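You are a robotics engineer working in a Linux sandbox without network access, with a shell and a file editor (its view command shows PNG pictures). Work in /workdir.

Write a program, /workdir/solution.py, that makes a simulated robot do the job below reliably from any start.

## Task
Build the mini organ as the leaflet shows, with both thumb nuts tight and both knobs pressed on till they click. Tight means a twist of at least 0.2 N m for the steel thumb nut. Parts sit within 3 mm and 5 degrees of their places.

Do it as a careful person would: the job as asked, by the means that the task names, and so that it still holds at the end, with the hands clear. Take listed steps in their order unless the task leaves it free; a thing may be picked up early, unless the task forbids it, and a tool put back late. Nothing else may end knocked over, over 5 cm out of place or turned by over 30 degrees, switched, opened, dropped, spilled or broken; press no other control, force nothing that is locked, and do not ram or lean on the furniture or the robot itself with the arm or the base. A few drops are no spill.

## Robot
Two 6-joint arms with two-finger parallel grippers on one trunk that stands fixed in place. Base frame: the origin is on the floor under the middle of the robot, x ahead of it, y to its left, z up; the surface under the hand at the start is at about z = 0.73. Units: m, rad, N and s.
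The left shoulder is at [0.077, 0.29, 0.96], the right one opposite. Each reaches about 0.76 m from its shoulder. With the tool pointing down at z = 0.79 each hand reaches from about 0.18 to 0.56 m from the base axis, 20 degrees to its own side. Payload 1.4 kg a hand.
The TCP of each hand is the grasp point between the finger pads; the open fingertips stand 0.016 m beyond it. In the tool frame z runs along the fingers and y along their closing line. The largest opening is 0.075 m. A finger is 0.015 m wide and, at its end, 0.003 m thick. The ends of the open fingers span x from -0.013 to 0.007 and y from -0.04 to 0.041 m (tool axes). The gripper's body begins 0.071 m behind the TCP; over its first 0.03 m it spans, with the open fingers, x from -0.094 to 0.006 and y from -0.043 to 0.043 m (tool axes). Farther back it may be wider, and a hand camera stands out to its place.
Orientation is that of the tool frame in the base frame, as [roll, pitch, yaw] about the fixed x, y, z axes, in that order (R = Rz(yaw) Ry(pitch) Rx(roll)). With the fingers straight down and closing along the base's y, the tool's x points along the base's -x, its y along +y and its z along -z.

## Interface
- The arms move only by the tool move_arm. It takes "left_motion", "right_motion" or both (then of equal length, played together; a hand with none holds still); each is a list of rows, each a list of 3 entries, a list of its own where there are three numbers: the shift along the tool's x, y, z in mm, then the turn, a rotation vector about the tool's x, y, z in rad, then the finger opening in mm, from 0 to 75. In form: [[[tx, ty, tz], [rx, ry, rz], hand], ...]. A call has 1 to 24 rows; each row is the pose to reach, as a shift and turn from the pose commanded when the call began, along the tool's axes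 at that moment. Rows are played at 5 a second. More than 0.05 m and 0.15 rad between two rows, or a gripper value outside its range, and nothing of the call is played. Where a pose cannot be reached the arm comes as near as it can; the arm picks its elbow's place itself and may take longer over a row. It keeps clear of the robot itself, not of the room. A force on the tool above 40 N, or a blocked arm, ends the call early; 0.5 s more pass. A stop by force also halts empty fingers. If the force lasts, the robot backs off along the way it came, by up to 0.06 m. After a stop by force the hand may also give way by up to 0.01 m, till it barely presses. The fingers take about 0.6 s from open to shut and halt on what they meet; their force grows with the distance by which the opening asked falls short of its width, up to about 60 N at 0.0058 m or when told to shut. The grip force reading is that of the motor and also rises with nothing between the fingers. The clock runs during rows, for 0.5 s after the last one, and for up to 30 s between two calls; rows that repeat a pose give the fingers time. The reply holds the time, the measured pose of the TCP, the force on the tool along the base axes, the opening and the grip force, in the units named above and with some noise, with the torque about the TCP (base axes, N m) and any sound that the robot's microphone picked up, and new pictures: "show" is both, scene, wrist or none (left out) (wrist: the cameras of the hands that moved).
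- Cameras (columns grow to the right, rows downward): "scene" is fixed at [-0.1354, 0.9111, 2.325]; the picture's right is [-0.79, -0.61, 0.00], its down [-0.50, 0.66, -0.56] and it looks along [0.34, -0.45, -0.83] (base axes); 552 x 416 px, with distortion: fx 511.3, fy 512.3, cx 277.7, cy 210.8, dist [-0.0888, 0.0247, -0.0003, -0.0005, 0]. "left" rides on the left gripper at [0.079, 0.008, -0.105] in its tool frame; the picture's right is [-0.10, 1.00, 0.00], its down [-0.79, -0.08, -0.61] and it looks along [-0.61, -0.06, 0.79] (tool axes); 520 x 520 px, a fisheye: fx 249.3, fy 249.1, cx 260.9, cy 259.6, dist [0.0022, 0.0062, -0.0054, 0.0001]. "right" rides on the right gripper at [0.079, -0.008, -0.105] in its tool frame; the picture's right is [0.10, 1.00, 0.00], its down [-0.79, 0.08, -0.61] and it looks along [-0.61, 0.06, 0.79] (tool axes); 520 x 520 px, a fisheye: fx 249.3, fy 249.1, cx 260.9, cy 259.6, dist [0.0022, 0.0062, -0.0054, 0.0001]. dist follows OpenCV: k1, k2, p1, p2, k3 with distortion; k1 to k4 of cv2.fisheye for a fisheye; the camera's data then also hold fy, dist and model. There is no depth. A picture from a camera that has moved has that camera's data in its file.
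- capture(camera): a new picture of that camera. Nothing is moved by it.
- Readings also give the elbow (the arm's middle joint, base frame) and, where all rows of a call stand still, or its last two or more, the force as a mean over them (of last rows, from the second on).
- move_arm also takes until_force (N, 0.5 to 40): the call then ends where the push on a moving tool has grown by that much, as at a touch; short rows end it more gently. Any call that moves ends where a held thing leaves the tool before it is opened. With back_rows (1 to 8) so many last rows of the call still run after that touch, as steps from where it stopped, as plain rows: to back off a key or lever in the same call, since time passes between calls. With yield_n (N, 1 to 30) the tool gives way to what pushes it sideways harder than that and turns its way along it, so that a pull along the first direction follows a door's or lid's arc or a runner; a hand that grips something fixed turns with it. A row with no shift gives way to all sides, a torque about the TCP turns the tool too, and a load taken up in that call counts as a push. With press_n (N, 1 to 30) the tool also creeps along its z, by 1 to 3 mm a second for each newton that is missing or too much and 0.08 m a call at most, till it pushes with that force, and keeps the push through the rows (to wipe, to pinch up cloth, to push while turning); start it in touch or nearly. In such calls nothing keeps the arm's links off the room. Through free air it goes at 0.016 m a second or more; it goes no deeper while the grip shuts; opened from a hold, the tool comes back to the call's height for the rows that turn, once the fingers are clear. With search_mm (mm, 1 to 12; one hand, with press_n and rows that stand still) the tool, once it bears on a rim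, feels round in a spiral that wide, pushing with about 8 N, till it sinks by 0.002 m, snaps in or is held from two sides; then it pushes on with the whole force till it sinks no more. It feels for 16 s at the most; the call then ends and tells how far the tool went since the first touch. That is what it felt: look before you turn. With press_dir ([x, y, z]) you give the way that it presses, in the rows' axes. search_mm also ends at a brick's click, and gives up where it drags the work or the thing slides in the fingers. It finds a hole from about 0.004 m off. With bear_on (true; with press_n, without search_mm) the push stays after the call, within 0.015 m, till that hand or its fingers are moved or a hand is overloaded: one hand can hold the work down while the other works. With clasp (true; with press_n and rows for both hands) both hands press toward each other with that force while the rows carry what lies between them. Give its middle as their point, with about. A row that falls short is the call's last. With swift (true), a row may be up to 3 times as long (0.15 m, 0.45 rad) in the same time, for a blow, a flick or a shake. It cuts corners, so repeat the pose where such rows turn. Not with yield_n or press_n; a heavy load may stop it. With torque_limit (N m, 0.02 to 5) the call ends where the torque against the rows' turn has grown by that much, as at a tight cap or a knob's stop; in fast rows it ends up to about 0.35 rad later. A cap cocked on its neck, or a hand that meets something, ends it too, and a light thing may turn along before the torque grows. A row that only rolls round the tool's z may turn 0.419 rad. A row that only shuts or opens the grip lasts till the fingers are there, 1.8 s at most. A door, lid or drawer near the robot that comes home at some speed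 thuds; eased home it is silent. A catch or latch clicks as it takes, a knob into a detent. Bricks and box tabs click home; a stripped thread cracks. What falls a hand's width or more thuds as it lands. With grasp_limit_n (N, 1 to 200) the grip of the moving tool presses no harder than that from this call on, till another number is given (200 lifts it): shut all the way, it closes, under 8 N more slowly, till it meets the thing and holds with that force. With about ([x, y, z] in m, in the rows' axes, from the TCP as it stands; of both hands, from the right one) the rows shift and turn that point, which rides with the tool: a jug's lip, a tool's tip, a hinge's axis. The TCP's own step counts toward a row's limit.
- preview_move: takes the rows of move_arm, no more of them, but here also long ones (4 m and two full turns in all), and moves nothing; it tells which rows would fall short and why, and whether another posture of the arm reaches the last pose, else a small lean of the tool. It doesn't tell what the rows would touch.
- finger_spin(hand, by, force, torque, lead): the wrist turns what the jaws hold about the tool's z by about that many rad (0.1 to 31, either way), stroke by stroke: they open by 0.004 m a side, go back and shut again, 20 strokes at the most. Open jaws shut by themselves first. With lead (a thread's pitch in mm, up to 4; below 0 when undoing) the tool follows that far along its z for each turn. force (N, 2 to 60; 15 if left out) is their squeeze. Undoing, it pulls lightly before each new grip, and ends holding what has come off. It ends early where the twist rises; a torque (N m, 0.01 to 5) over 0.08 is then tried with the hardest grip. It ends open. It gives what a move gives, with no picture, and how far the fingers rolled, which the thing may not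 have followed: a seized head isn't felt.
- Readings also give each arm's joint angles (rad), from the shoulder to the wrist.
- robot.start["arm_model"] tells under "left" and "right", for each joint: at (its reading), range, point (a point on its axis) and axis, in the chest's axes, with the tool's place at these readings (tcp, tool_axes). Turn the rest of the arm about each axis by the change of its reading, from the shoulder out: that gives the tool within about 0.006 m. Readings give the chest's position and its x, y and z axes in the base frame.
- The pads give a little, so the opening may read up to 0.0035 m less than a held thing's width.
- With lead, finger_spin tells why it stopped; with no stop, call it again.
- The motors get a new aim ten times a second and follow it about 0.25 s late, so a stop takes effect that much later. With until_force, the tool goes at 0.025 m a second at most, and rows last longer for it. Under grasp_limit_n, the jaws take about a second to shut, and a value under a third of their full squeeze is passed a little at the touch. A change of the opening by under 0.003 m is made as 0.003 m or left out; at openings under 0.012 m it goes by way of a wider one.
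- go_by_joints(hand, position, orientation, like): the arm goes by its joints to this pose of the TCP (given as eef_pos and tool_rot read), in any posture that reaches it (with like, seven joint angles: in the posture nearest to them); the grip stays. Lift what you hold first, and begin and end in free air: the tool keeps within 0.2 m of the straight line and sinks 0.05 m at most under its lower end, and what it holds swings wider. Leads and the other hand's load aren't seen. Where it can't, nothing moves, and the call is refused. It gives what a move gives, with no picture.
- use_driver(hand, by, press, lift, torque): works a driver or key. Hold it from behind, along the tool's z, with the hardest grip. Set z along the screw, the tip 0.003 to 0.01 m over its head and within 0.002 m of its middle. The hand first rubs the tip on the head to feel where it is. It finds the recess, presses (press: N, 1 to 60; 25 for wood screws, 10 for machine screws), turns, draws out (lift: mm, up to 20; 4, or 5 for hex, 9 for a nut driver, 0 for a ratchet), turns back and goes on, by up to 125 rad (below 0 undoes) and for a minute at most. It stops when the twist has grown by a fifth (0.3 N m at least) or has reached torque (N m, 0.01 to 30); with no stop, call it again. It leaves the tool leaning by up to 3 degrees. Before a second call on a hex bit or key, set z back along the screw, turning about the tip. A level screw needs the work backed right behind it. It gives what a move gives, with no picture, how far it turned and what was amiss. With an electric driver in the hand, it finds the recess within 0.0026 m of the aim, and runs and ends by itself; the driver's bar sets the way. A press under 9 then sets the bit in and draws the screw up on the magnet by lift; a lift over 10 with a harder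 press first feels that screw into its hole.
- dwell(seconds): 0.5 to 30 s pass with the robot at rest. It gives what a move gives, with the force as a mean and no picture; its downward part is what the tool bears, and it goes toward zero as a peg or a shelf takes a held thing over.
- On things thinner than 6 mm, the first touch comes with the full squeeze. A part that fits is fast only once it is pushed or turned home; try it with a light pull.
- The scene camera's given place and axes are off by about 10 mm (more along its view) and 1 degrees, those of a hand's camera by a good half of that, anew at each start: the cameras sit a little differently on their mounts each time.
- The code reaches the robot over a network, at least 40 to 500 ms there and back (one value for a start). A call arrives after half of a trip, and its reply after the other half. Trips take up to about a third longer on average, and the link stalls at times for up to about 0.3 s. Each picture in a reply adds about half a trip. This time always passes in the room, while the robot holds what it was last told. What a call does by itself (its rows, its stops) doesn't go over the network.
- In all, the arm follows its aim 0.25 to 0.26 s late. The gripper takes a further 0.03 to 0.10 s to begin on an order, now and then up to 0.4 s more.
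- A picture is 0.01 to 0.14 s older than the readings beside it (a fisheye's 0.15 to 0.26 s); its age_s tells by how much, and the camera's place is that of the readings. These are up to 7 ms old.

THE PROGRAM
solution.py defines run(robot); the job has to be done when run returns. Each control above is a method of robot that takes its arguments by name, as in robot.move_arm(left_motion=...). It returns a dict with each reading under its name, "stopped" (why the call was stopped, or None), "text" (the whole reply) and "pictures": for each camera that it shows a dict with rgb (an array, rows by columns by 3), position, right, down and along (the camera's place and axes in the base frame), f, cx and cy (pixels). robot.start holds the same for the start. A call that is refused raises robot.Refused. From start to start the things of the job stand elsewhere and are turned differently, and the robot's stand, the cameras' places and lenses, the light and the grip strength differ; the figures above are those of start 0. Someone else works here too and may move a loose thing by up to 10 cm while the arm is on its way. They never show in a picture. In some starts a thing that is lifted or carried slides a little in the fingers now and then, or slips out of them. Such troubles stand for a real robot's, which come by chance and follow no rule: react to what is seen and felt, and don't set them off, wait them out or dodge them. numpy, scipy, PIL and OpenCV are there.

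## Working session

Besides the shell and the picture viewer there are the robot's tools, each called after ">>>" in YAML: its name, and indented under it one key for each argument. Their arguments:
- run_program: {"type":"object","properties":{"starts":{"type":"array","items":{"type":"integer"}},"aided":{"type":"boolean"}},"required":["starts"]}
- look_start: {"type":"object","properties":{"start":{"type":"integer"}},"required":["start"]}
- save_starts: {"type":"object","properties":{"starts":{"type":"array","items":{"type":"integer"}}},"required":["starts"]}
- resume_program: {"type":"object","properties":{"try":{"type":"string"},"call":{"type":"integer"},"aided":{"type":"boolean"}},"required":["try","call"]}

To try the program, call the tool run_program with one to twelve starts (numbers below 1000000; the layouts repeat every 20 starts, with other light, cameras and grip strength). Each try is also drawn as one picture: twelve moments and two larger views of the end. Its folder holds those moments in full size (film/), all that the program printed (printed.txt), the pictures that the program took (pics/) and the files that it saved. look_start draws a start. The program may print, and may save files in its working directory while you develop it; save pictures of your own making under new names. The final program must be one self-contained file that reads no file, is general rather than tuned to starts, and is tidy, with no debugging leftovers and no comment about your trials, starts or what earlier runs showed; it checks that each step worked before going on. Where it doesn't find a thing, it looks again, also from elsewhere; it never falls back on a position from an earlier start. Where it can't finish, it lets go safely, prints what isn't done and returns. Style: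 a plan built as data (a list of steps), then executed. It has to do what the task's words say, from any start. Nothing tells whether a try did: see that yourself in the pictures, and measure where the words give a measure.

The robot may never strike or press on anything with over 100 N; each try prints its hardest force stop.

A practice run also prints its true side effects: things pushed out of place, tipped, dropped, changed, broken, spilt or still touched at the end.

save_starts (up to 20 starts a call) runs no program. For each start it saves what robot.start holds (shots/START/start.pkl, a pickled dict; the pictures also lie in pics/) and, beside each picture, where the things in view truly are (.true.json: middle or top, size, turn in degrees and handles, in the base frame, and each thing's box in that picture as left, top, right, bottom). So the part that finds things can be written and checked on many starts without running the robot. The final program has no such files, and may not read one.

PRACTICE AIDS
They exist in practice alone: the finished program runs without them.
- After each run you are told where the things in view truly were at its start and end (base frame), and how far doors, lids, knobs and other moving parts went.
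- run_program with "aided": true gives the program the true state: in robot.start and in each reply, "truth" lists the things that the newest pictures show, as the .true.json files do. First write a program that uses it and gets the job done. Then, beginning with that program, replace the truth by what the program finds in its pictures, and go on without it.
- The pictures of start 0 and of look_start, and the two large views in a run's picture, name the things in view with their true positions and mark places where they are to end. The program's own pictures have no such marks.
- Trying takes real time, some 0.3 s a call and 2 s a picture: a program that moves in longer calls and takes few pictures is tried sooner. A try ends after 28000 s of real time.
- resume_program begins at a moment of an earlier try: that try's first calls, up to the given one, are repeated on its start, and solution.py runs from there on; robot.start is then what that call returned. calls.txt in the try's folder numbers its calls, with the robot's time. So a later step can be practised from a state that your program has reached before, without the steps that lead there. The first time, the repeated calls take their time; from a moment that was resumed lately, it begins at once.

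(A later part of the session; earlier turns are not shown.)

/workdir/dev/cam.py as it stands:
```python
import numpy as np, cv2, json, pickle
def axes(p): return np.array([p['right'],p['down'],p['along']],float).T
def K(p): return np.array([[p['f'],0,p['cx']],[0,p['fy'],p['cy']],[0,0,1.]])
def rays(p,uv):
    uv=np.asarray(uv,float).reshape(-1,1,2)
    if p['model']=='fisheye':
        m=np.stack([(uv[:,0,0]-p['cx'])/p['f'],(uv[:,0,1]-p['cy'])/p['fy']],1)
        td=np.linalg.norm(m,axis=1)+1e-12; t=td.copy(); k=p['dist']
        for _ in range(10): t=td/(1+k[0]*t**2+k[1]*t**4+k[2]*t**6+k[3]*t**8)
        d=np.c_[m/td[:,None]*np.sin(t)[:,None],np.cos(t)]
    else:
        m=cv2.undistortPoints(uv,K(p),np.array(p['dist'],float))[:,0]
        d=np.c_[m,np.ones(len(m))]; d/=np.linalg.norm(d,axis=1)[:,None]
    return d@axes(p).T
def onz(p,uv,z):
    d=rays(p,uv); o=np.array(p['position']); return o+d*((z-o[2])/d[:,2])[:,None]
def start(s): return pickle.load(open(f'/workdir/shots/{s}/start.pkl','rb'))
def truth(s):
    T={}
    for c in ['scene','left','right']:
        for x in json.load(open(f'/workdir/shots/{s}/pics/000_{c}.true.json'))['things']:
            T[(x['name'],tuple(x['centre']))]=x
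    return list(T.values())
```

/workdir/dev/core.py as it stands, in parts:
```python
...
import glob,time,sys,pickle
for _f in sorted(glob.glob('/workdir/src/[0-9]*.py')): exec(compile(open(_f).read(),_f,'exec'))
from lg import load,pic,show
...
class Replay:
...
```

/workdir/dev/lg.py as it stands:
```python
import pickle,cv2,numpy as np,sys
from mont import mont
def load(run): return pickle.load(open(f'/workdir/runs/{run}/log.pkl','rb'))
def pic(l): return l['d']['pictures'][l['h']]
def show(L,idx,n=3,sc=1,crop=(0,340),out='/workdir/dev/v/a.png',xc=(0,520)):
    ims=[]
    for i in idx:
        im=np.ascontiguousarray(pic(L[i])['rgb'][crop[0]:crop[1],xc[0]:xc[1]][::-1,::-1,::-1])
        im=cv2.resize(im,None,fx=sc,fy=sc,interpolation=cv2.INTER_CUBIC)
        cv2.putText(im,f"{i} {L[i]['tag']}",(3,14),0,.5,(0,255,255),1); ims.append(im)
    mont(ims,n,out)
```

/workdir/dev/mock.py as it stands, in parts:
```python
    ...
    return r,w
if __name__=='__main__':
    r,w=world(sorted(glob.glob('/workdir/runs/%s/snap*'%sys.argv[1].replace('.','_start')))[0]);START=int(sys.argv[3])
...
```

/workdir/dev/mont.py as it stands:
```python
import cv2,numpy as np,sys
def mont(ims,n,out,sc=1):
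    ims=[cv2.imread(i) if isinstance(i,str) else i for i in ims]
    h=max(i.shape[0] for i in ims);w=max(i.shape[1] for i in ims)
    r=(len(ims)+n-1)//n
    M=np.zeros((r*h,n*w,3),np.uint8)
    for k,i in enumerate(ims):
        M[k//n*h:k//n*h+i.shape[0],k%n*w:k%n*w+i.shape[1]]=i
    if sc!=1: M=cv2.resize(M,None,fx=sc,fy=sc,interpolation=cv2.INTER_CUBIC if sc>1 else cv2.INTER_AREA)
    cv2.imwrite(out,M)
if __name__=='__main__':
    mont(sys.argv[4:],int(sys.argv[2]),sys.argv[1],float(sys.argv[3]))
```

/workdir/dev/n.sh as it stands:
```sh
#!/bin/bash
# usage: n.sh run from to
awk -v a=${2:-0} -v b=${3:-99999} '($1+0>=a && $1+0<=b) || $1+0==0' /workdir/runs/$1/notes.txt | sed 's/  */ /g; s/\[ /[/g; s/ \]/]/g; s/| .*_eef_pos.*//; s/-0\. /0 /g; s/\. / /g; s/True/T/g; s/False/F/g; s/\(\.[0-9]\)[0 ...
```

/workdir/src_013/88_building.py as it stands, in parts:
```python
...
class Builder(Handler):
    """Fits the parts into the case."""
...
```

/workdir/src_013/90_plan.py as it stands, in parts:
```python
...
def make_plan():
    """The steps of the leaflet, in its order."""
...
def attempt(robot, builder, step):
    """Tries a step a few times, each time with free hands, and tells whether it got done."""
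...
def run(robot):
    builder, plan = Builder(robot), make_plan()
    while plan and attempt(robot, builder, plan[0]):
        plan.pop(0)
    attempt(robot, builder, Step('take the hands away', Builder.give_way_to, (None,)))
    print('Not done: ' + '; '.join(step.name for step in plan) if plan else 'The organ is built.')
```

View /workdir/runs/013_start46/film.png

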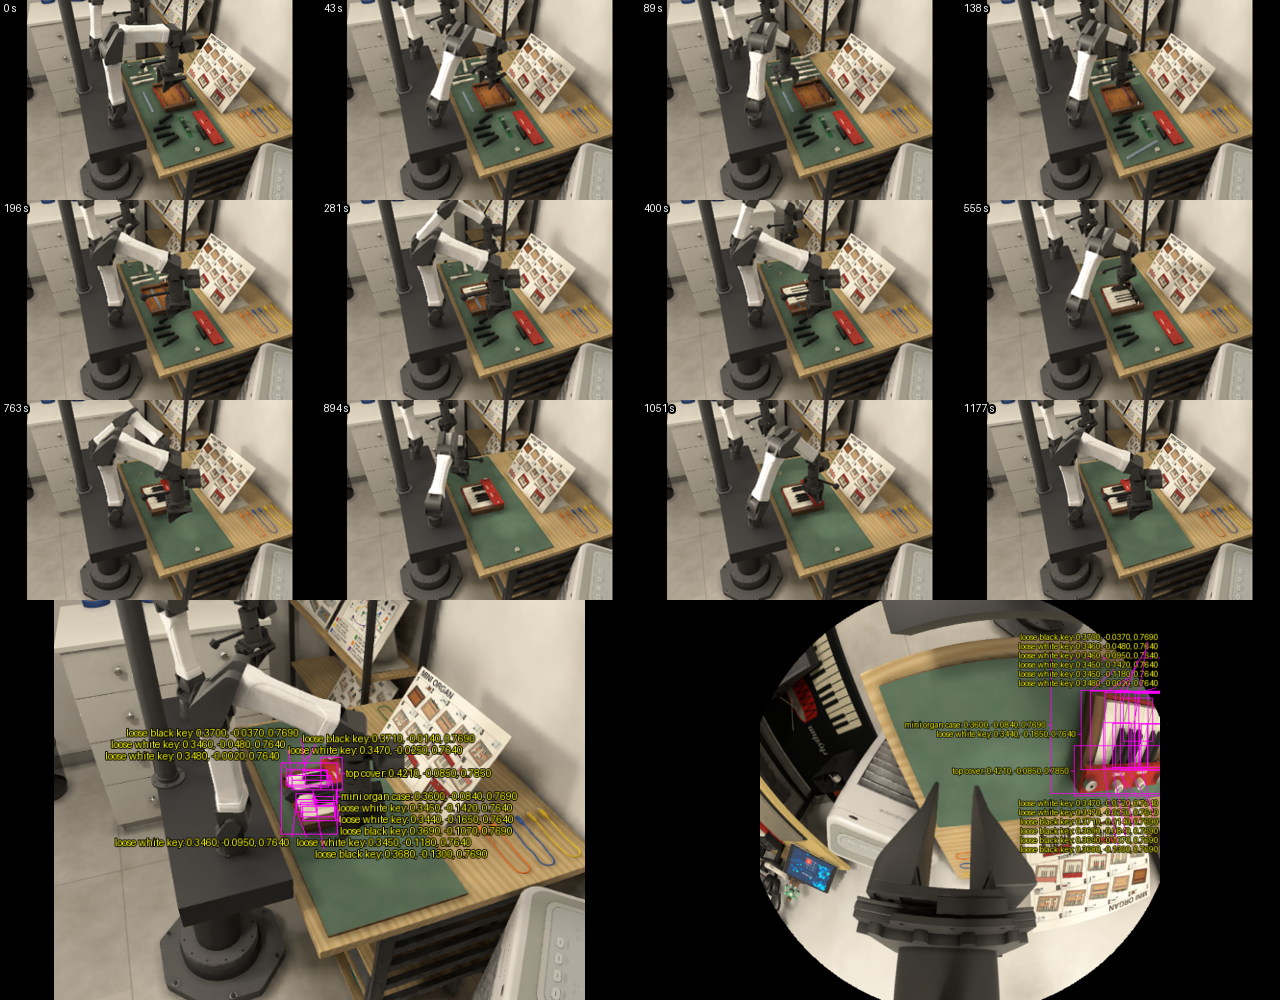

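```bash
cd /workdir/dev; for s in 42 43 46 48 49 50 54 56 57 58 59; do echo -n "$s: "; grep "NOT ON" ../runs/013_start$s/notes.txt | awk '{print $5}' | sort | uniq -c | tr -s ' \n' ' '; echo; done; n=$(grep "STEP put black key 5" ../runs/013_start50/notes.txt | awk '{print $1}'); W=120 ./n.sh 013_start50 $n $((n+32))
```

```text
42:  12 black 1 nut 
43:  1 knob 2 nut 
46:  3 knob 
48:  2 E/B 2 black 
49:  6 black 
50:  19 black 7 nut 
54:  1 D/G/A 9 black 2 knob 
56:  5 black 1 high 2 nut 
57:  7 black 1 knob 1 nut 
58:  9 black 1 nut 18 strip 
59:  6 black 1 cover 1 high 18 knob 1 nut 
 0 0 STEP find the parts
235 639 SEATED black key T [-0.3 0.4 1.2 0.4 -0.5 -0.5]
235 639 STEP put black key 5 on its pins
235 639 PLAN ('black key', [475.0, -347.0], 'right', 'cost 2.3', [0.0, 0.0, 18.0], 'pitch 5', [456.0, -320.0])
236 645 pick black key T moved [0 -0.1 0 0 0 0.] miss [0.4 -0.4 1.]
237 648 pick black key T moved [0 -0.1 0 0 0 0.1] miss [0.5 -0.4 -1.1]
239 651 shut [0 0 -0.4 0 0 -0.] gap 9.7 of 10.3 52.9
242 660 carry TF [0.9 0.4 0.9 0 -0.3 0.1]
245 666 PLAN ('black key', [457.0, -320.0], 'right', 'cost 0.0', [0.0, 0.0, 18.0], 'pitch 5', F)
247 676 pick black key T moved [0 -0.1 -0.1 0 0.1 0.1] miss [-0.2 0.2 -1.1]
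248 678 pick black key T moved [0.1 -0.1 0 0 0 0.1] miss [-0.2 0.7 -1.1]
250 681 shut [-0.4 -0.1 -0.7 0.2 0 -0.1] gap 9.7 of 10.3 53.6
252 688 carry TT [0.8 0 1 0.2 1.5 0.4] at [0.3 0.1 50.5 0.4 1.5 0.1]
253 691 carry TT [0.9 0 1 0 1.5 0.5] at [-0.8 0 24.6 -0.1 0.2 0.2]
254 692 carry TT [0.6 -0.3 1.3 -0.7 1.7 0.8] at [-0.4 0.2 19.7 -0.6 0.1 0.5]
254 692 NOT ON black key [-0.4 0.5 19.7 -0.4 -0.2 19.8]
256 696 carry TT [0.5 -0.5 1.6 -1 1.7 0.8] at [1.1 0 26.6 -0.6 -0.3 0.2]
257 698 carry TT [-0.2 -0.6 2.1 -1.2 2.1 0.9] at [1.1 -0.4 20.3 -0.2 0 0.]
257 698 NOT ON black key [1.1 -0.4 20.3 1.1 -0.5 20.3]
259 701 carry TT [-0.2 -0.7 2.2 -1.4 2.1 1.] at [1.5 -0.6 23.3 -0.1 0.1 0.1]
260 703 carry TT [-0.3 -0.9 2.3 -1.5 2.2 1.2] at [1.9 -0.3 20.4 -0.1 0 0.3]
260 703 NOT ON black key [1.9 -0.1 20.5 1.9 -0.5 20.4]
262 707 carry TT [-0.4 -0.8 2.3 -1.5 2.2 1.] at [-0.7 -0.6 25.2 -0.2 0.1 -0.2]
263 709 carry TT [-0.6 -0.9 2.6 -1.4 2.4 1.2] at [-0.3 -0.4 20.5 0.3 -0.1 0.2]
263 709 NOT ON black key [-0.3 -0.2 20.5 -0.3 -0.5 20.3]
265 712 carry TT [-0.8 -1 2.8 -1.7 2.5 1.3] at [0.5 -0.4 25.9 -0.5 0.1 -0.2]
266 714 carry TT [-0.8 -1.8 2.8 -2.3 2.5 1.8] at [-0.2 0.1 23.2 -0.6 -0.1 0.3]
267 716 carry TT [-1.1 -2.3 3.1 -2.7 2.7 2.6] at [-0.9 0.3 23.1 -0.7 0.2 0.9]
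```

```bash
cd /workdir/dev; python v.py -s 2.4 -n 3 -c 60,330,160,370 013.50:252,253,254,256,262,267; cat v.py | head -30
```

```text
013.50 252 [('case', None, '0.79 0.83 0.95 0.50 0.52 0.54'), ('blac', 'hand', '0.62 0.68 0.80 0.09 0.80 1.58')]
013.50 253 [('case', None, '0.80 0.81 0.95 0.50 0.50 0.33'), ('blac', 'hand', '0.65 0.75 0.71 0.47 0.79 0.36')]
013.50 254 [('case', None, '0.83 0.79 0.95 0.50 0.48 0.65'), ('blac', 'hand', '0.60 0.77 0.68 0.35 0.78 1.56')]
013.50 256 [('case', None, '0.82 0.81 0.95 0.50 0.49 0.57'), ('blac', 'hand', '0.63 0.76 0.72 0.61 0.80 0.89')]
013.50 262 [('case', None, '0.77 0.83 0.94 0.50 0.49 0.63'), ('blac', 'hand', '0.66 0.75 0.76 0.33 0.72 0.64')]
013.50 267 [('case', None, '0.81 0.85 0.95 0.50 0.46 0.58'), ('blac', 'hand', '0.53 0.65 0.68 0.13 0.78 2.09')]
"""v.py [-s scale] [-c y0,y1,x0,x1] [-n cols] [-r] run:n,n,n ...  pictures with their matches"""
import sys,pickle,glob,cv2,numpy as np
from mont import mont
a=sys.argv[1:];sc=1;crop=(20,400,60,460);cols=4;raw=False;gamma=.75
def records(run):
    f=open(glob.glob('/workdir/runs/%s/rec.pkl'%run)[0],'rb');out=[]
    while True:
        try: out.append(pickle.load(f))
        except Exception: return out
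while a[0][0]=='-':
    o=a.pop(0)
    if o=='-s': sc=float(a.pop(0))
    if o=='-c': crop=tuple(map(int,a.pop(0).split(',')))
    if o=='-n': cols=int(a.pop(0))
    if o=='-g': gamma=float(a.pop(0))
    if o=='-r': raw=True
ims=[]
for x in a:
    run,ns=x.split(':');R=records(run.replace('.','_start'))
    for n in map(int,ns.split(',')):
        c=[r for r in R if r[0]=='call' and r[1]>=n and r[4]['pictures']][0];n=c[1]
        for k,p in c[4]['pictures'].items():
            rgb=cv2.imdecode(p['rgb'],1);im=cv2.resize((255*(rgb[...,::-1]/255.)**gamma).astype(np.uint8),None,fx=sc,fy=sc,interpolation=cv2.INTER_CUBIC)
            for r in R:
                if r[0]=='look' and r[1]==n and not raw:
                    print(run,n,[(m['kind'][:4],m['parent'],' '.join('%.2f'%v for v in m['sc'])) for m in r[3] if m['parent'] or m['kind']=='case' or not m['ok']])
                    for m in r[3]:
                        for q,h in zip(m['uv'],m['hits']): cv2.circle(im,tuple(np.round(((q+.5)*sc-.5)*8).astype(int)),5,((0,255,0) if m['ok'] else (0,255,255)) if h>.5 else (255,0,255),-1,cv2.LINE_AA,3)
            if k!='scene': im=np.ascontiguousarray(im[int(crop[0]*sc):int(crop[1]*sc),int(crop[2]*sc):int(crop[3]*sc)][::-1,::-1])
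            cv2.putText(im,'%s:%d'%(run,n),(3,14),0,.5,(0,255,255),1);ims.append(im)
```

View /workdir/dev/v/a.png

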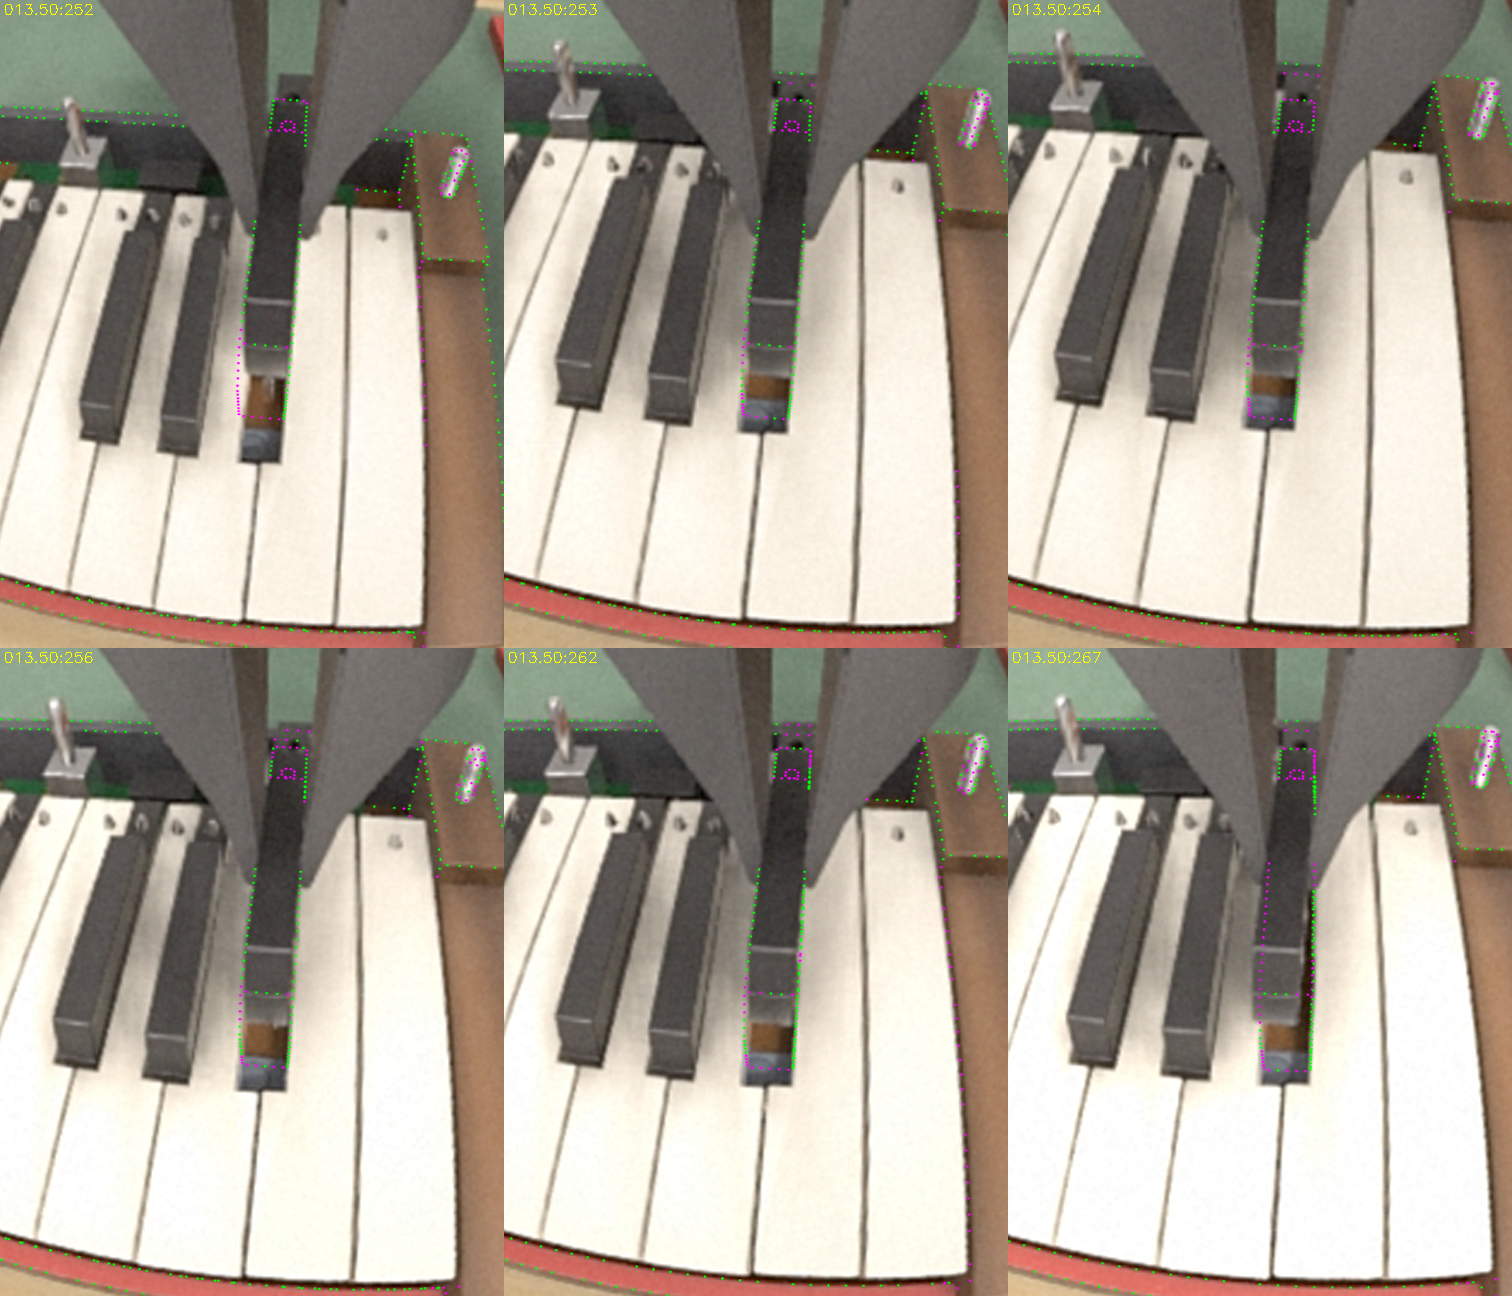

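```bash
cd /workdir/dev; for s in 42 48 49 54 56 57 58 59; do echo -n "$s: "; grep "NOT ON black" ../runs/013_start$s/notes.txt | awk '{printf $1" "}'; echo; done; python v.py -s 2 -n 5 -c 60,330,185,340 013.50:247,248 013.42:$(grep "NOT ON black" ../runs/013_start42/notes.txt | awk 'NR==1||NR==7{printf $1-1","}' | sed 's/,$//') $(for s in 49 54 56 57 58 59; do echo 013.$s:$(grep "NOT ON black" ../runs/013_start$s/notes.txt | awk 'NR==4{print $1-1}'); done) >/dev/null; sed -n 1,58p ../src/20* | grep -A8 "def black_key"
```

```text
42: 254 257 273 279 285 292 298 304 318 321 336 339 
48: 292 297 
49: 180 184 187 193 197 201 
54: 168 171 174 224 227 230 235 241 247 
56: 166 208 213 217 221 
57: 195 212 215 218 222 225 229 
58: 385 389 392 396 399 419 423 428 434 
59: 239 244 249 255 258 263 
def black_key_shape():
    cap = [(x, y, z) for x, z in ((-46.5, 16), (20.5, 16), (-41.1, 26.8), (20.5, 26.8)) for y in (5.1, -5.1)]
    return Shape([box((-46.5, 46.5), (-5.1, 5.1), (0, 16), 'black'), Solid(cap, 'black'), hole(34.7, 0, 16, 2)], 2.)


def board_shape():
    solids = [box((-11, 11), (-75, 75), (0, 1.3), 'green'), box((-6.8, 6.8), (-11.9, 11.9), (1.3, 14), 'black')]
    for y in (SHAFT_Y, -SHAFT_Y):
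        solids += [box((-8, 8), (y - 8, y + 8), (1.3, 23), None), post(0, y, [(23, 2.9), (49.5, 2.9)], None, 8)]
```

View /workdir/dev/v/a.png

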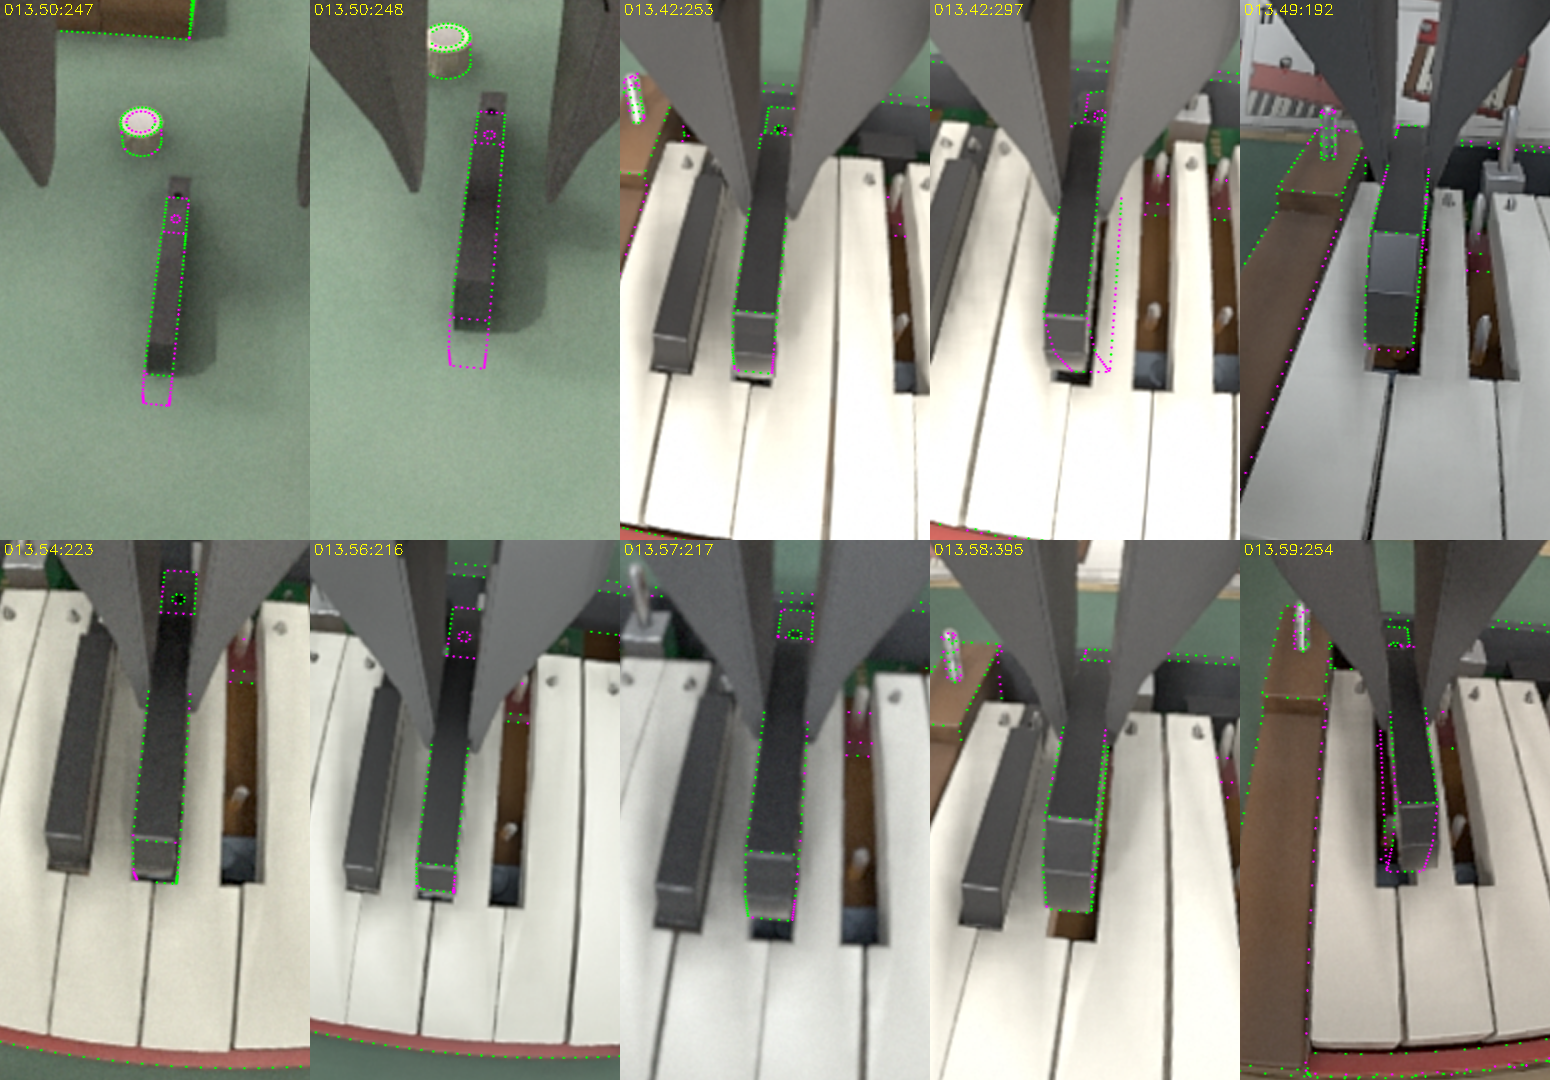

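```bash
cd /workdir/dev; f(){ W=120 ./n.sh 013_start$1 $2 $3 | grep -v "NOT ON\|pick\|find the" | sed 's/^ *\([0-9]*\) [0-9]* carry/\1/'; }; f 54 221 254; f 57 208 232; f 58 382 404
```

```text
221 TT [-1.8 -0.6 3.2 0.2 2.1 0.8] at [-1.4 0.6 25.2 0.3 0 0.7]
222 TT [-2.4 -0.6 3.9 0.1 2.6 0.9] at [-0.9 0.3 24.8 -0.2 0.4 0.2]
223 TT [-2.9 -0.7 5.4 -0.6 3.1 0.8] at [-2.3 -0.5 16 -0.8 0.9 -0.1]
224 TT [-3.2 -0.7 6.4 -0.5 3.2 0.7] at [-2.8 -0.4 6.6 -0.1 0.7 -0.1]
226 TT [-3.6 -1 7.1 -0.5 3.7 1.] at [-0.3 0.1 26.5 0.1 0.5 0.1]
227 TT [-3.8 -1.4 7.5 -0.6 3.9 1.3] at [0.5 0.4 25.2 0.4 0.1 0.4]
229 TT [-4.1 -1.7 8 -0.8 4.3 1.8] at [1.5 0.7 26 0.1 0.2 0.5]
230 TT [-4.2 -2 8.3 -1.1 4.5 2.2] at [1.6 0.8 25.7 -0.1 0.4 0.4]
232 TT [-4.3 -2.1 8.5 -2 4.6 2.2] at [1.3 -0.1 26.4 -0.7 0 -0.1]
233 TT [-4.2 -2.5 8.5 -2.3 4.5 2.4] at [0 -0.2 26.5 -0.3 -0.4 0.1]
234 TT [-4.1 -2.5 8.5 -2.3 4.4 2.6] at [-0.7 0 25.9 0.3 -0.3 0.1]
235 TT [-4 -2.7 8.5 -2.4 4.2 2.7] at [-0.8 0 25.5 0.3 -0.4 0.1]
237 TT [-4.2 -2.7 8.4 -2.4 4.4 2.7] at [-1.2 0 26.2 -0.1 0.4 0.1]
238 TT [-4.2 -2.8 8.4 -2.6 4.5 2.8] at [-0.9 0 26 -0.5 0.3 0.1]
239 TT [-4.2 -2.9 8.6 -2.8 4.4 2.8] at [-1.2 -0.1 26 -0.5 0.1 0.1]
240 TT [-4.3 -3.1 8.6 -2.8 4.6 2.9] at [-1.3 0 26 -0.1 0.2 0.1]
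241 TT [-4.4 -3 8.7 -2.7 4.7 3.] at [-1.4 0.1 25.8 0.1 0.2 0.2]
243 TT [-4.8 -3 9.2 -2.6 5 3.1] at [-1.7 -0.1 26.7 0.3 0.7 0.2]
244 TT [-4.9 -3 9.5 -2.6 5.2 3.1] at [-2 -0.1 26.6 0.5 0.5 0.]
245 TT [-5 -3.2 9.6 -3 5.4 3.2] at [-2.2 -0.1 26.7 0 0.7 0.1]
246 TT [-4.8 -3.3 9.3 -3.1 5.4 3.3] at [-2.1 -0.1 26.4 0.2 0.6 -0.]
247 TT [-4.9 -3.4 9.3 -3 5.4 3.4] at [-2.2 0 26 0.5 0.5 0.]
248 654 STUCK the black key does not go on
249 TT [-5 -2 9.5 -3.8 5.5 2.1] at [-42 -144 16.6 -1.4 -0.5 -1.6]
252 667 PLAN ('black key', [318.0, -174.0], 'right', 'cost 0.0', [0.0, 0.0, 18.0], 'pitch 5', F)
209 TT [1.7 -0.1 -0.5 0.1 0 0.2] at [1.6 -1.5 45.6 0 0.2 -0.1]
210 TT [2 0 -0.5 0.2 -0.4 0.3] at [0.5 -0.4 25.9 0.1 -0.3 0.1]
211 TT [1.6 0.1 0.1 0.8 -0.1 0.4] at [0.1 0.7 17.3 0.7 0.1 0.2]
212 TT [0.3 -0.1 1.6 0.7 0.8 0.6] at [-1 0.9 17 -0.1 0.7 0.4]
214 TT [-0.1 -0.2 2.1 0.3 1 0.6] at [0.2 0.5 26.5 -0.2 -0.1 0.1]
215 TT [-0.4 -0.6 2.6 0 1.3 1.1] at [1 0.9 22.3 -0.2 0 0.6]
217 TT [-0.5 -0.4 2.7 0.1 1.3 0.7] at [1.4 0.4 24.8 0.1 -0.2 -0.2]
218 TT [-0.9 -0.4 3.2 0.4 1.6 0.7] at [1.5 0.9 23 0.6 0.2 -0.]
220 TT [-0.4 -0.2 2.5 0.4 1.2 0.5] at [0.5 -0.4 24.1 0.1 -0.1 -0.3]
221 TT [-0.2 -0.3 2.2 0.2 1.1 0.5] at [-1.2 0.1 24 -0.3 0 -0.]
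222 TT [-1.7 -0.6 3.4 -0.1 0.9 0.8] at [-2.8 0.4 19.8 -0.1 -0.3 0.4]
224 TT [-2.2 -1 4.1 -0.6 1 1.2] at [-0.9 0.8 26.9 -0.7 0.2 0.4]
225 TT [-2.5 -1.3 4.5 -0.7 1.2 1.6] at [0.1 1.1 24.4 -0.4 0.2 0.6]
227 TT [-3.1 -1.2 5.1 -1.1 1.6 1.1] at [-1.1 -0.2 25.5 -0.3 0.3 -0.3]
228 TT [-2.5 -0.4 4.4 -0.5 1.2 1.1] at [0.4 -0.3 24.2 0.3 -0.2 0.1]
229 TT [-2.2 -0.6 4.1 -0.5 1 0.9] at [1 -0.3 23.5 0.6 -0.7 -0.2]
230 644 STUCK the black key does not go on
231 TT [-2 -0.3 3.7 -0.3 1 0.3] at [7.9 -156.5 26.4 0.3 -0.3 0.8]
382 TT [-0.2 -1.1 1.4 -1.1 0 0.1] at [-1.4 -1.8 49.4 -1.1 0.6 0.]
383 TT [-0.3 -1.5 1.3 -2 0.1 -0.2] at [-1.2 -1.8 21.4 -1.3 0.2 -0.2]
384 TT [-0.4 -0.9 1.2 -1.2 0.3 0.1] at [0.1 0.8 24.1 0.5 0.3 0.4]
385 TT [-0.4 -0.8 1.1 -1.2 0.4 0.2] at [2.6 1.7 20.4 0.7 -0.3 -0.1]
387 TT [-0.4 -0.8 1.3 -1 0.2 0.] at [0.5 1.2 27.9 0.2 -0.1 -0.3]
388 TT [-0.4 -0.6 1.2 -0.7 0.3 0.2] at [0.2 -0.1 24.9 0.3 0 0.]
389 TT [-0.4 -0.8 1.1 -0.9 0.3 0.2] at [1.3 1 20.2 0.6 -0.4 0.1]
391 TT [-0.4 -0.8 1.3 -1 0.1 0.1] at [1 0.8 27.3 0.2 -0.4 -0.1]
392 TT [-0.2 -0.9 1 -1.2 0.3 0.1] at [2.8 2.2 20.2 0.2 -0.4 -0.1]
394 TT [-0.3 -0.7 1.1 -1.1 0.3 0.2] at [0.4 0 24.8 0.2 -0.3 0.]
395 TT [-0.4 -0.8 1.3 -1.1 0 0.2] at [-0.3 0.7 26.2 -0.1 -0.4 -0.]
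396 TT [-0.3 -0.8 1.5 -1.4 -0.1 0.3] at [-0.1 2.2 20.8 0.2 -0.5 0.2]
398 TT [-0.3 -0.9 1.5 -1.2 -0.2 -0.1] at [-0.2 1.8 27.1 0.2 -0.1 -0.2]
399 TT [-0.3 -0.9 1.4 -1.4 0 0.1] at [1.4 3.3 20.8 0.2 -0.3 0.]
401 TT [-0.4 -1.4 1.3 -2 0 -0.2] at [0.7 -2 25.1 -0.6 0 -0.5]
402 TT [-0.3 -1.4 1 -1.5 0.2 -0.4] at [0.4 -2.1 21.9 0.4 0.3 -0.3]
403 TT [-0.2 -0.4 0.9 -0.2 0.2 0.5] at [0.7 -2.1 22.5 1.3 0 0.8]
404 TT [-0.1 -0.5 0.7 -0.6 0.3 0.3] at [0.7 -0.2 22.8 -0.4 0.1 -0.1]
```

```bash
cd /workdir/dev; sed -i "s#glob.glob('/workdir/src/\[0-9\]\*.py')#glob.glob('/workdir/'+os.environ.get('SRC','src')+'/[0-9]*.py')#" core.py; mkdir -p picks; cat > picks.py <<'E'
"""SRC=src_NNN picks.py run.start ... : replay whole runs, saving the state after each pick that leads to a seat"""
from core import *
import core,io,contextlib,traceback
cv2.setNumThreads(1)
class End(BaseException): pass
def job(name):
    R=Replay(name.replace('.','_start'));w=Builder(R);out=[]
    def dump(*x):
        for a in w.arms: a.robot=None
        b=pickle.dumps(x)
        for a in w.arms: a.robot=R
        return b
    pick,let_go=w.pick,w.let_go
    def pick2(move):
        n0=R.n;before=dump(w,move);ok=pick(move)
        if ok and move.place is None: out.append(dict(kind=move.thing.kind,n0=n0,before=before,n=R.n,state=dump(w,move),end=None))
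        return ok
    def let_go2(move): out[-1]['end']=R.n;let_go(move)
    def set_on2(move,g,f=w.set_on):
        try: f(move,g);out[-1]['end']=R.n
        finally: out[-1]['last']=R.n
    w.__class__=Builder;Builder.pick=lambda s,m:pick2(m);Builder.set_on=lambda s,m,g:set_on2(m,g)
    core.ATTEMPTS=3
    with contextlib.redirect_stdout(io.StringIO()):
        try:
            for step in make_plan(): attempt(R,w,step)
        except Exception: err=traceback.format_exc()[-200:]
        else: err=''
    pickle.dump(out,open('picks/%s.pkl'%name,'wb'));print(name,len(out),R.n,len(R.calls),err,flush=True)
if __name__=='__main__':
    import multiprocessing as mp
    mp.Pool(2,maxtasksperchild=1).map(job,sys.argv[1:],1)
E
SRC=src_013 nohup python picks.py 013.{54,57,58,59,42,50,49,56,46,43} > /tmp/picks.log 2>&1 &
f(){ W=120 ./n.sh 013_start$1 $2 $3 | grep -v "NOT ON\|find the" | sed 's/^ *\([0-9]*\) [0-9]* carry/\1/'; }; grep "STEP\|STUCK" ../runs/013_start58/notes.txt | head -6; n=$(grep "STEP lay the contact" ../runs/013_start58/notes.txt | awk '{print $1}'); f 58 $n $((n+22));  n=$(grep "STEP press the right" ../runs/013_start59/notes.txt | awk '{print $1}'); f 59 $n $((n+36))
```

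```text
  0     0 STEP find the parts
 19    88 STEP draw the case within reach
 42   154 STEP lay the board in
 67   220 STEP lay the contact strip in
125   349 STUCK the strip does not go on
167   431 STUCK the strip does not go on
 67 220 SEATED board T [0.1 -0.5 -0.4 0 -0.1 0.1]
 67 220 STEP lay the contact strip in
 67 220 PLAN ('strip', [468.0, -262.0], 'right', 'cost 2.7', [0.0, 0.0, 1.0], 'pitch 5', [384.0, -8.0])
 69 229 pick strip T moved [0 0 0.1 0 0.1 0.] miss [0.1 0.1 -0.5]
 70 232 pick strip T moved [0 0 0.1 0 0.1 0.] miss [-0.2 1.1 0.6]
 72 236 shut [0.1 -0.5 -0.1 0 0 0.1] gap 13.3 of 13.8 12.7
76 TT [0.1 1.3 -2.8 -1.5 -0.7 0.2]
 79 254 PLAN ('strip', [384.0, -8.0], 'left', 'cost 0.5', [0.0, 0.0, 2.0], 'pitch 10', F)
 82 267 pick strip T moved [0.1 0.1 0 -0.1 -0.1 -0.] miss [-1.4 0.3 -2.1]
 83 269 pick strip T moved [-16.7 -13.5 0.2 -0.1 -0.1 -0.4] miss [-19.6 -14.2 -1.3]
 83 269 PICK FAILED strip
 84 272 PLAN ('strip', [401.0, 5.0], 'left', 'cost 3.0', [0.0, -25.0, 2.0], 'pitch 10', F)
 85 275 pick strip T moved [0 0 0 0 -0.6 0.] miss [-1 -0.2 0.3]
 86 278 pick strip T moved [0.1 -0.1 -0.2 0.1 -1.4 0.] miss [0.5 -0.6 0.5]
 88 281 shut [1.3 -3.2 0.5 0.2 0.4 -0.1] gap 13.3 of 13.8 14.6
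89 TT [0 -1.8 -0.7 -0.6 -1.6 -0.1] at [1.8 -2 30.5 -0.1 -1.7 -0.3]
521 1451 SEATED knob T [0.1 -0.5 -0.7 0.1 0 -0.]
521 1451 STEP press the right knob on
521 1451 PLAN ('knob', [427.0, -368.0], 'right', 'cost 0.0', [0.0, 0.0, 4.0], 'pitch 0', F)
524 1463 pick knob T moved [0.3 3.1 1.9 0.1 -0.1 5.8] miss [0.1 -4.9 -0.5]
525 1465 pick knob T moved [0.4 3.3 2.1 0.2 -0.1 5.6] miss [-1 0.9 -0.7]
527 1469 shut [-0.3 -1 -0.8 0 -0.2 0.1] gap 20.4 of 21.5 53.2
529 TT [0.2 -0.2 0.4 0.2 -0.2 0.1] at [-1.3 0.8 41 -0.5 -0.4 0.1]
530 TF [0.2 -0.1 0.3 0.2 -0.1 0.1] at [1.5 2.5 13 0.3 -0.1 0.2]
531 TT [0.3 -0.1 0.2 0.3 -0.1 0.1] at [0.7 -1.2 12.6 -0.2 0.1 -0.1]
532 TT [0.3 0 0.1 0.4 0 0.1] at [0.4 -0.4 11.7 -0.2 0.1 -0.1]
533 TT [0.4 0 0 0.5 0 0.1] at [0.2 -1.2 11 -0.7 0.1 -0.1]
535 TT [0.4 0 -0.1 0.6 0.1 0.1] at [0.4 0.3 15.3 0 0.2 -0.1]
536 TT [0.5 0 -0.2 0.6 0.1 0.1] at [0 -1.6 10.7 -0.5 0.3 -0.]
538 TT [0.5 0 -0.2 0.7 0.2 0.1] at [-0.9 -1.1 13.5 0.2 0.2 0.1]
539 TT [0.6 0 -0.3 0.8 0.2 0.1] at [-1.1 -2.9 10.5 -0.2 0.3 0.1]
541 TT [0.6 0 -0.4 0.8 0.3 0.] at [0.1 1 11.9 0.3 0 0.]
542 TT [0.7 0.1 -0.4 0.9 0.3 0.1] at [-0.1 0.7 10.2 -0.3 0.5 0.1]
544 TT [0.7 0.1 -0.5 0.9 0.4 0.1] at [2.2 -1.2 13.3 -0.3 0.2 -0.]
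545 TT [0.7 0.1 -0.6 1 0.4 0.1] at [1.2 0.3 11.5 0.3 0.2 -0.1]
546 TT [0.8 0.1 -0.7 1 0.4 0.1] at [0.2 -0.7 10.9 -0.1 0.1 -0.1]
547 TT [0.8 0.1 -0.7 1 0.4 0.1] at [-0.1 -1.5 10 -0.3 0.3 -0.1]
549 TT [0.9 0.1 -0.7 1.1 0.5 0.1] at [0.6 0.6 13.2 0 0 0.4]
550 TT [0.9 0.1 -0.9 1.1 0.5 0.1] at [0.3 0.8 10.9 -0.1 -0.1 0.2]
551 TT [0.9 0.1 -0.9 1.1 0.5 0.1] at [-0.6 0.4 12.6 0 -0.1 -0.1]
552 TT [1 0.2 -0.9 1.1 0.5 0.1] at [-0.9 -1.7 9.8 -0.5 0 -0.1]
553 1523 STUCK the knob does not go on
557 TF [1 0.1 -0.9 1.1 0.4 0.1] at [-134.3 19.4 -10 0.3 0.3 179.9]
```

```bash
cd /workdir/dev; f(){ W=120 ./n.sh 013_start$1 $2 $3 | grep -v "find the" | sed 's/^ *\([0-9]*\) [0-9]* carry/\1/'; }; f 58 90 103; f 58 135 146;  python v.py -s 1.7 -n 3 -c 60,330,110,410 013.58:90,92,142 013.59:529,533,542
```

```text
90 TT [-0.3 -1.9 0.3 -1.7 -2 0.6] at [-0.8 -1.3 12.7 -1.4 -0.6 1.2]
91 TT [-0.3 -2 0.8 -2 -2.7 0.5] at [-0.7 -1.5 11.8 -1.2 -0.5 0.7]
92 TT [-0.4 -2 1.1 -2.7 -2.9 0.7] at [-1.1 -1 12.2 -0.8 -0.3 0.4]
93 TT [-0.6 -2 1.7 -3.4 -3.3 0.8] at [-1.3 -0.7 12.9 -0.7 -0.1 0.4]
94 TT [-0.5 -1.9 2.1 -4.1 -3.5 0.8] at [-1.6 -0.3 13.3 -0.4 0.1 0.3]
 94 296 NOT ON strip [2.2 0.3 12.7 1.1 0.3 13.9]
96 TT [-0.4 -1.9 2.4 -4.7 -3.7 0.7] at [-1.7 0.1 14 -0.6 0.3 0.1]
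97 TT [-0.3 -1.7 2.5 -5.2 -4 0.7] at [-2 0.6 13.8 -0.6 0 0.]
98 TT [-0.2 -1.7 2.9 -5.4 -4 0.6] at [-2.2 0.9 14.4 0.1 0.3 -0.]
99 TT [-0.1 -1.6 3.6 -5.1 -4.1 0.5] at [-2.5 1.3 15.2 0.9 0.4 -0.1]
100 TT [0.1 -1.8 4.1 -5.2 -4 -0.] at [-2.9 1.4 15.3 0.8 0.6 -0.3]
100 306 NOT ON strip [2.5 -1.3 16.6 3.3 -1.4 14.1]
102 TT [-0.1 -2.1 4.1 -5.3 -3.9 0.1] at [-3.9 1.8 15.4 0.7 0.4 0.1]
103 TT [-0.2 -2.1 4.2 -5.7 -3.9 0.1] at [-4.3 1.9 15.3 0.2 1 0.1]
135 TT [0 -0.7 -0.8 -0.7 -2.3 -0.3] at [-1 -0.2 11.8 -0.4 -0.5 -0.1]
136 TT [0 -0.6 -0.8 -1.1 -2.4 -0.5] at [-1 -0.3 7.6 -0.3 0.1 -0.3]
137 TT [0.1 -0.5 -0.6 -1.2 -2.5 -0.6] at [-1 -0.2 6.4 -0.5 0.1 -0.3]
138 TT [0.3 -0.2 0 -1.2 -2.6 -0.8] at [-1.2 0.1 6.7 0.1 0.5 -0.3]
139 TT [0.4 0.1 0.8 -1.1 -2.7 -0.9] at [-1.2 0.5 7.2 0.2 0.4 -0.1]
139 384 NOT ON strip [1 -0.5 7.5 1.3 -0.5 6.8]
141 TT [0 0.1 0.7 -1.5 -2.9 -0.5] at [0.5 0.3 7.3 -0.1 -0.8 0.4]
142 TT [-0.1 0.1 0.5 -1.9 -3.1 -0.5] at [0 0.4 6.6 -0.2 -0.2 0.4]
142 389 NOT ON strip [0.6 -0.4 6.4 -0.6 -0.4 6.9]
144 TT [0.1 0.1 0.6 -2 -3 -0.6] at [2.5 0.5 7 -0.2 -0.6 -0.1]
145 TT [0.2 0 0.9 -2.3 -3 -0.7] at [2.4 0.4 7.3 -0.3 -0.6 -0.2]
146 TT [0.3 0.1 1.3 -2.1 -2.9 -0.8] at [2.2 0.6 7.6 0 -0.4 -0.2]
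013.58 90 [('case', None, '0.72 0.69 0.95 0.50 0.68 1.53'), ('stri', 'hand', '0.69 0.66 1.00 0.50 0.48 2.78')]
013.58 92 [('case', None, '0.75 0.67 0.95 0.50 0.69 0.61'), ('stri', 'hand', '0.59 0.64 0.99 0.50 0.48 1.15')]
013.58 142 [('case', None, '0.79 0.71 0.95 0.50 0.63 0.72'), ('stri', 'hand', '0.56 0.73 0.93 0.50 0.63 0.68')]
013.59 529 [('case', None, '0.64 0.45 0.95 0.50 0.35 2.22'), ('cove', 'case', '0.30 0.95 0.65 0.50 0.49 5.50'), ('knob', 'hand', '0.66 0.44 0.85 0.50 0.75 1.02')]
013.59 533 [('case', None, '0.69 0.48 0.96 0.50 0.25 1.20'), ('cove', 'case', '0.68 0.91 0.94 0.50 0.74 1.40'), ('knob', 'hand', '0.70 0.39 1.00 0.50 0.71 0.64')]
013.59 542 [('case', None, '0.71 0.49 0.96 0.50 0.25 1.15'), ('cove', 'case', '0.68 0.91 0.93 0.50 0.73 1.48'), ('knob', 'hand', '0.71 0.36 1.00 0.50 0.74 0.55')]
```

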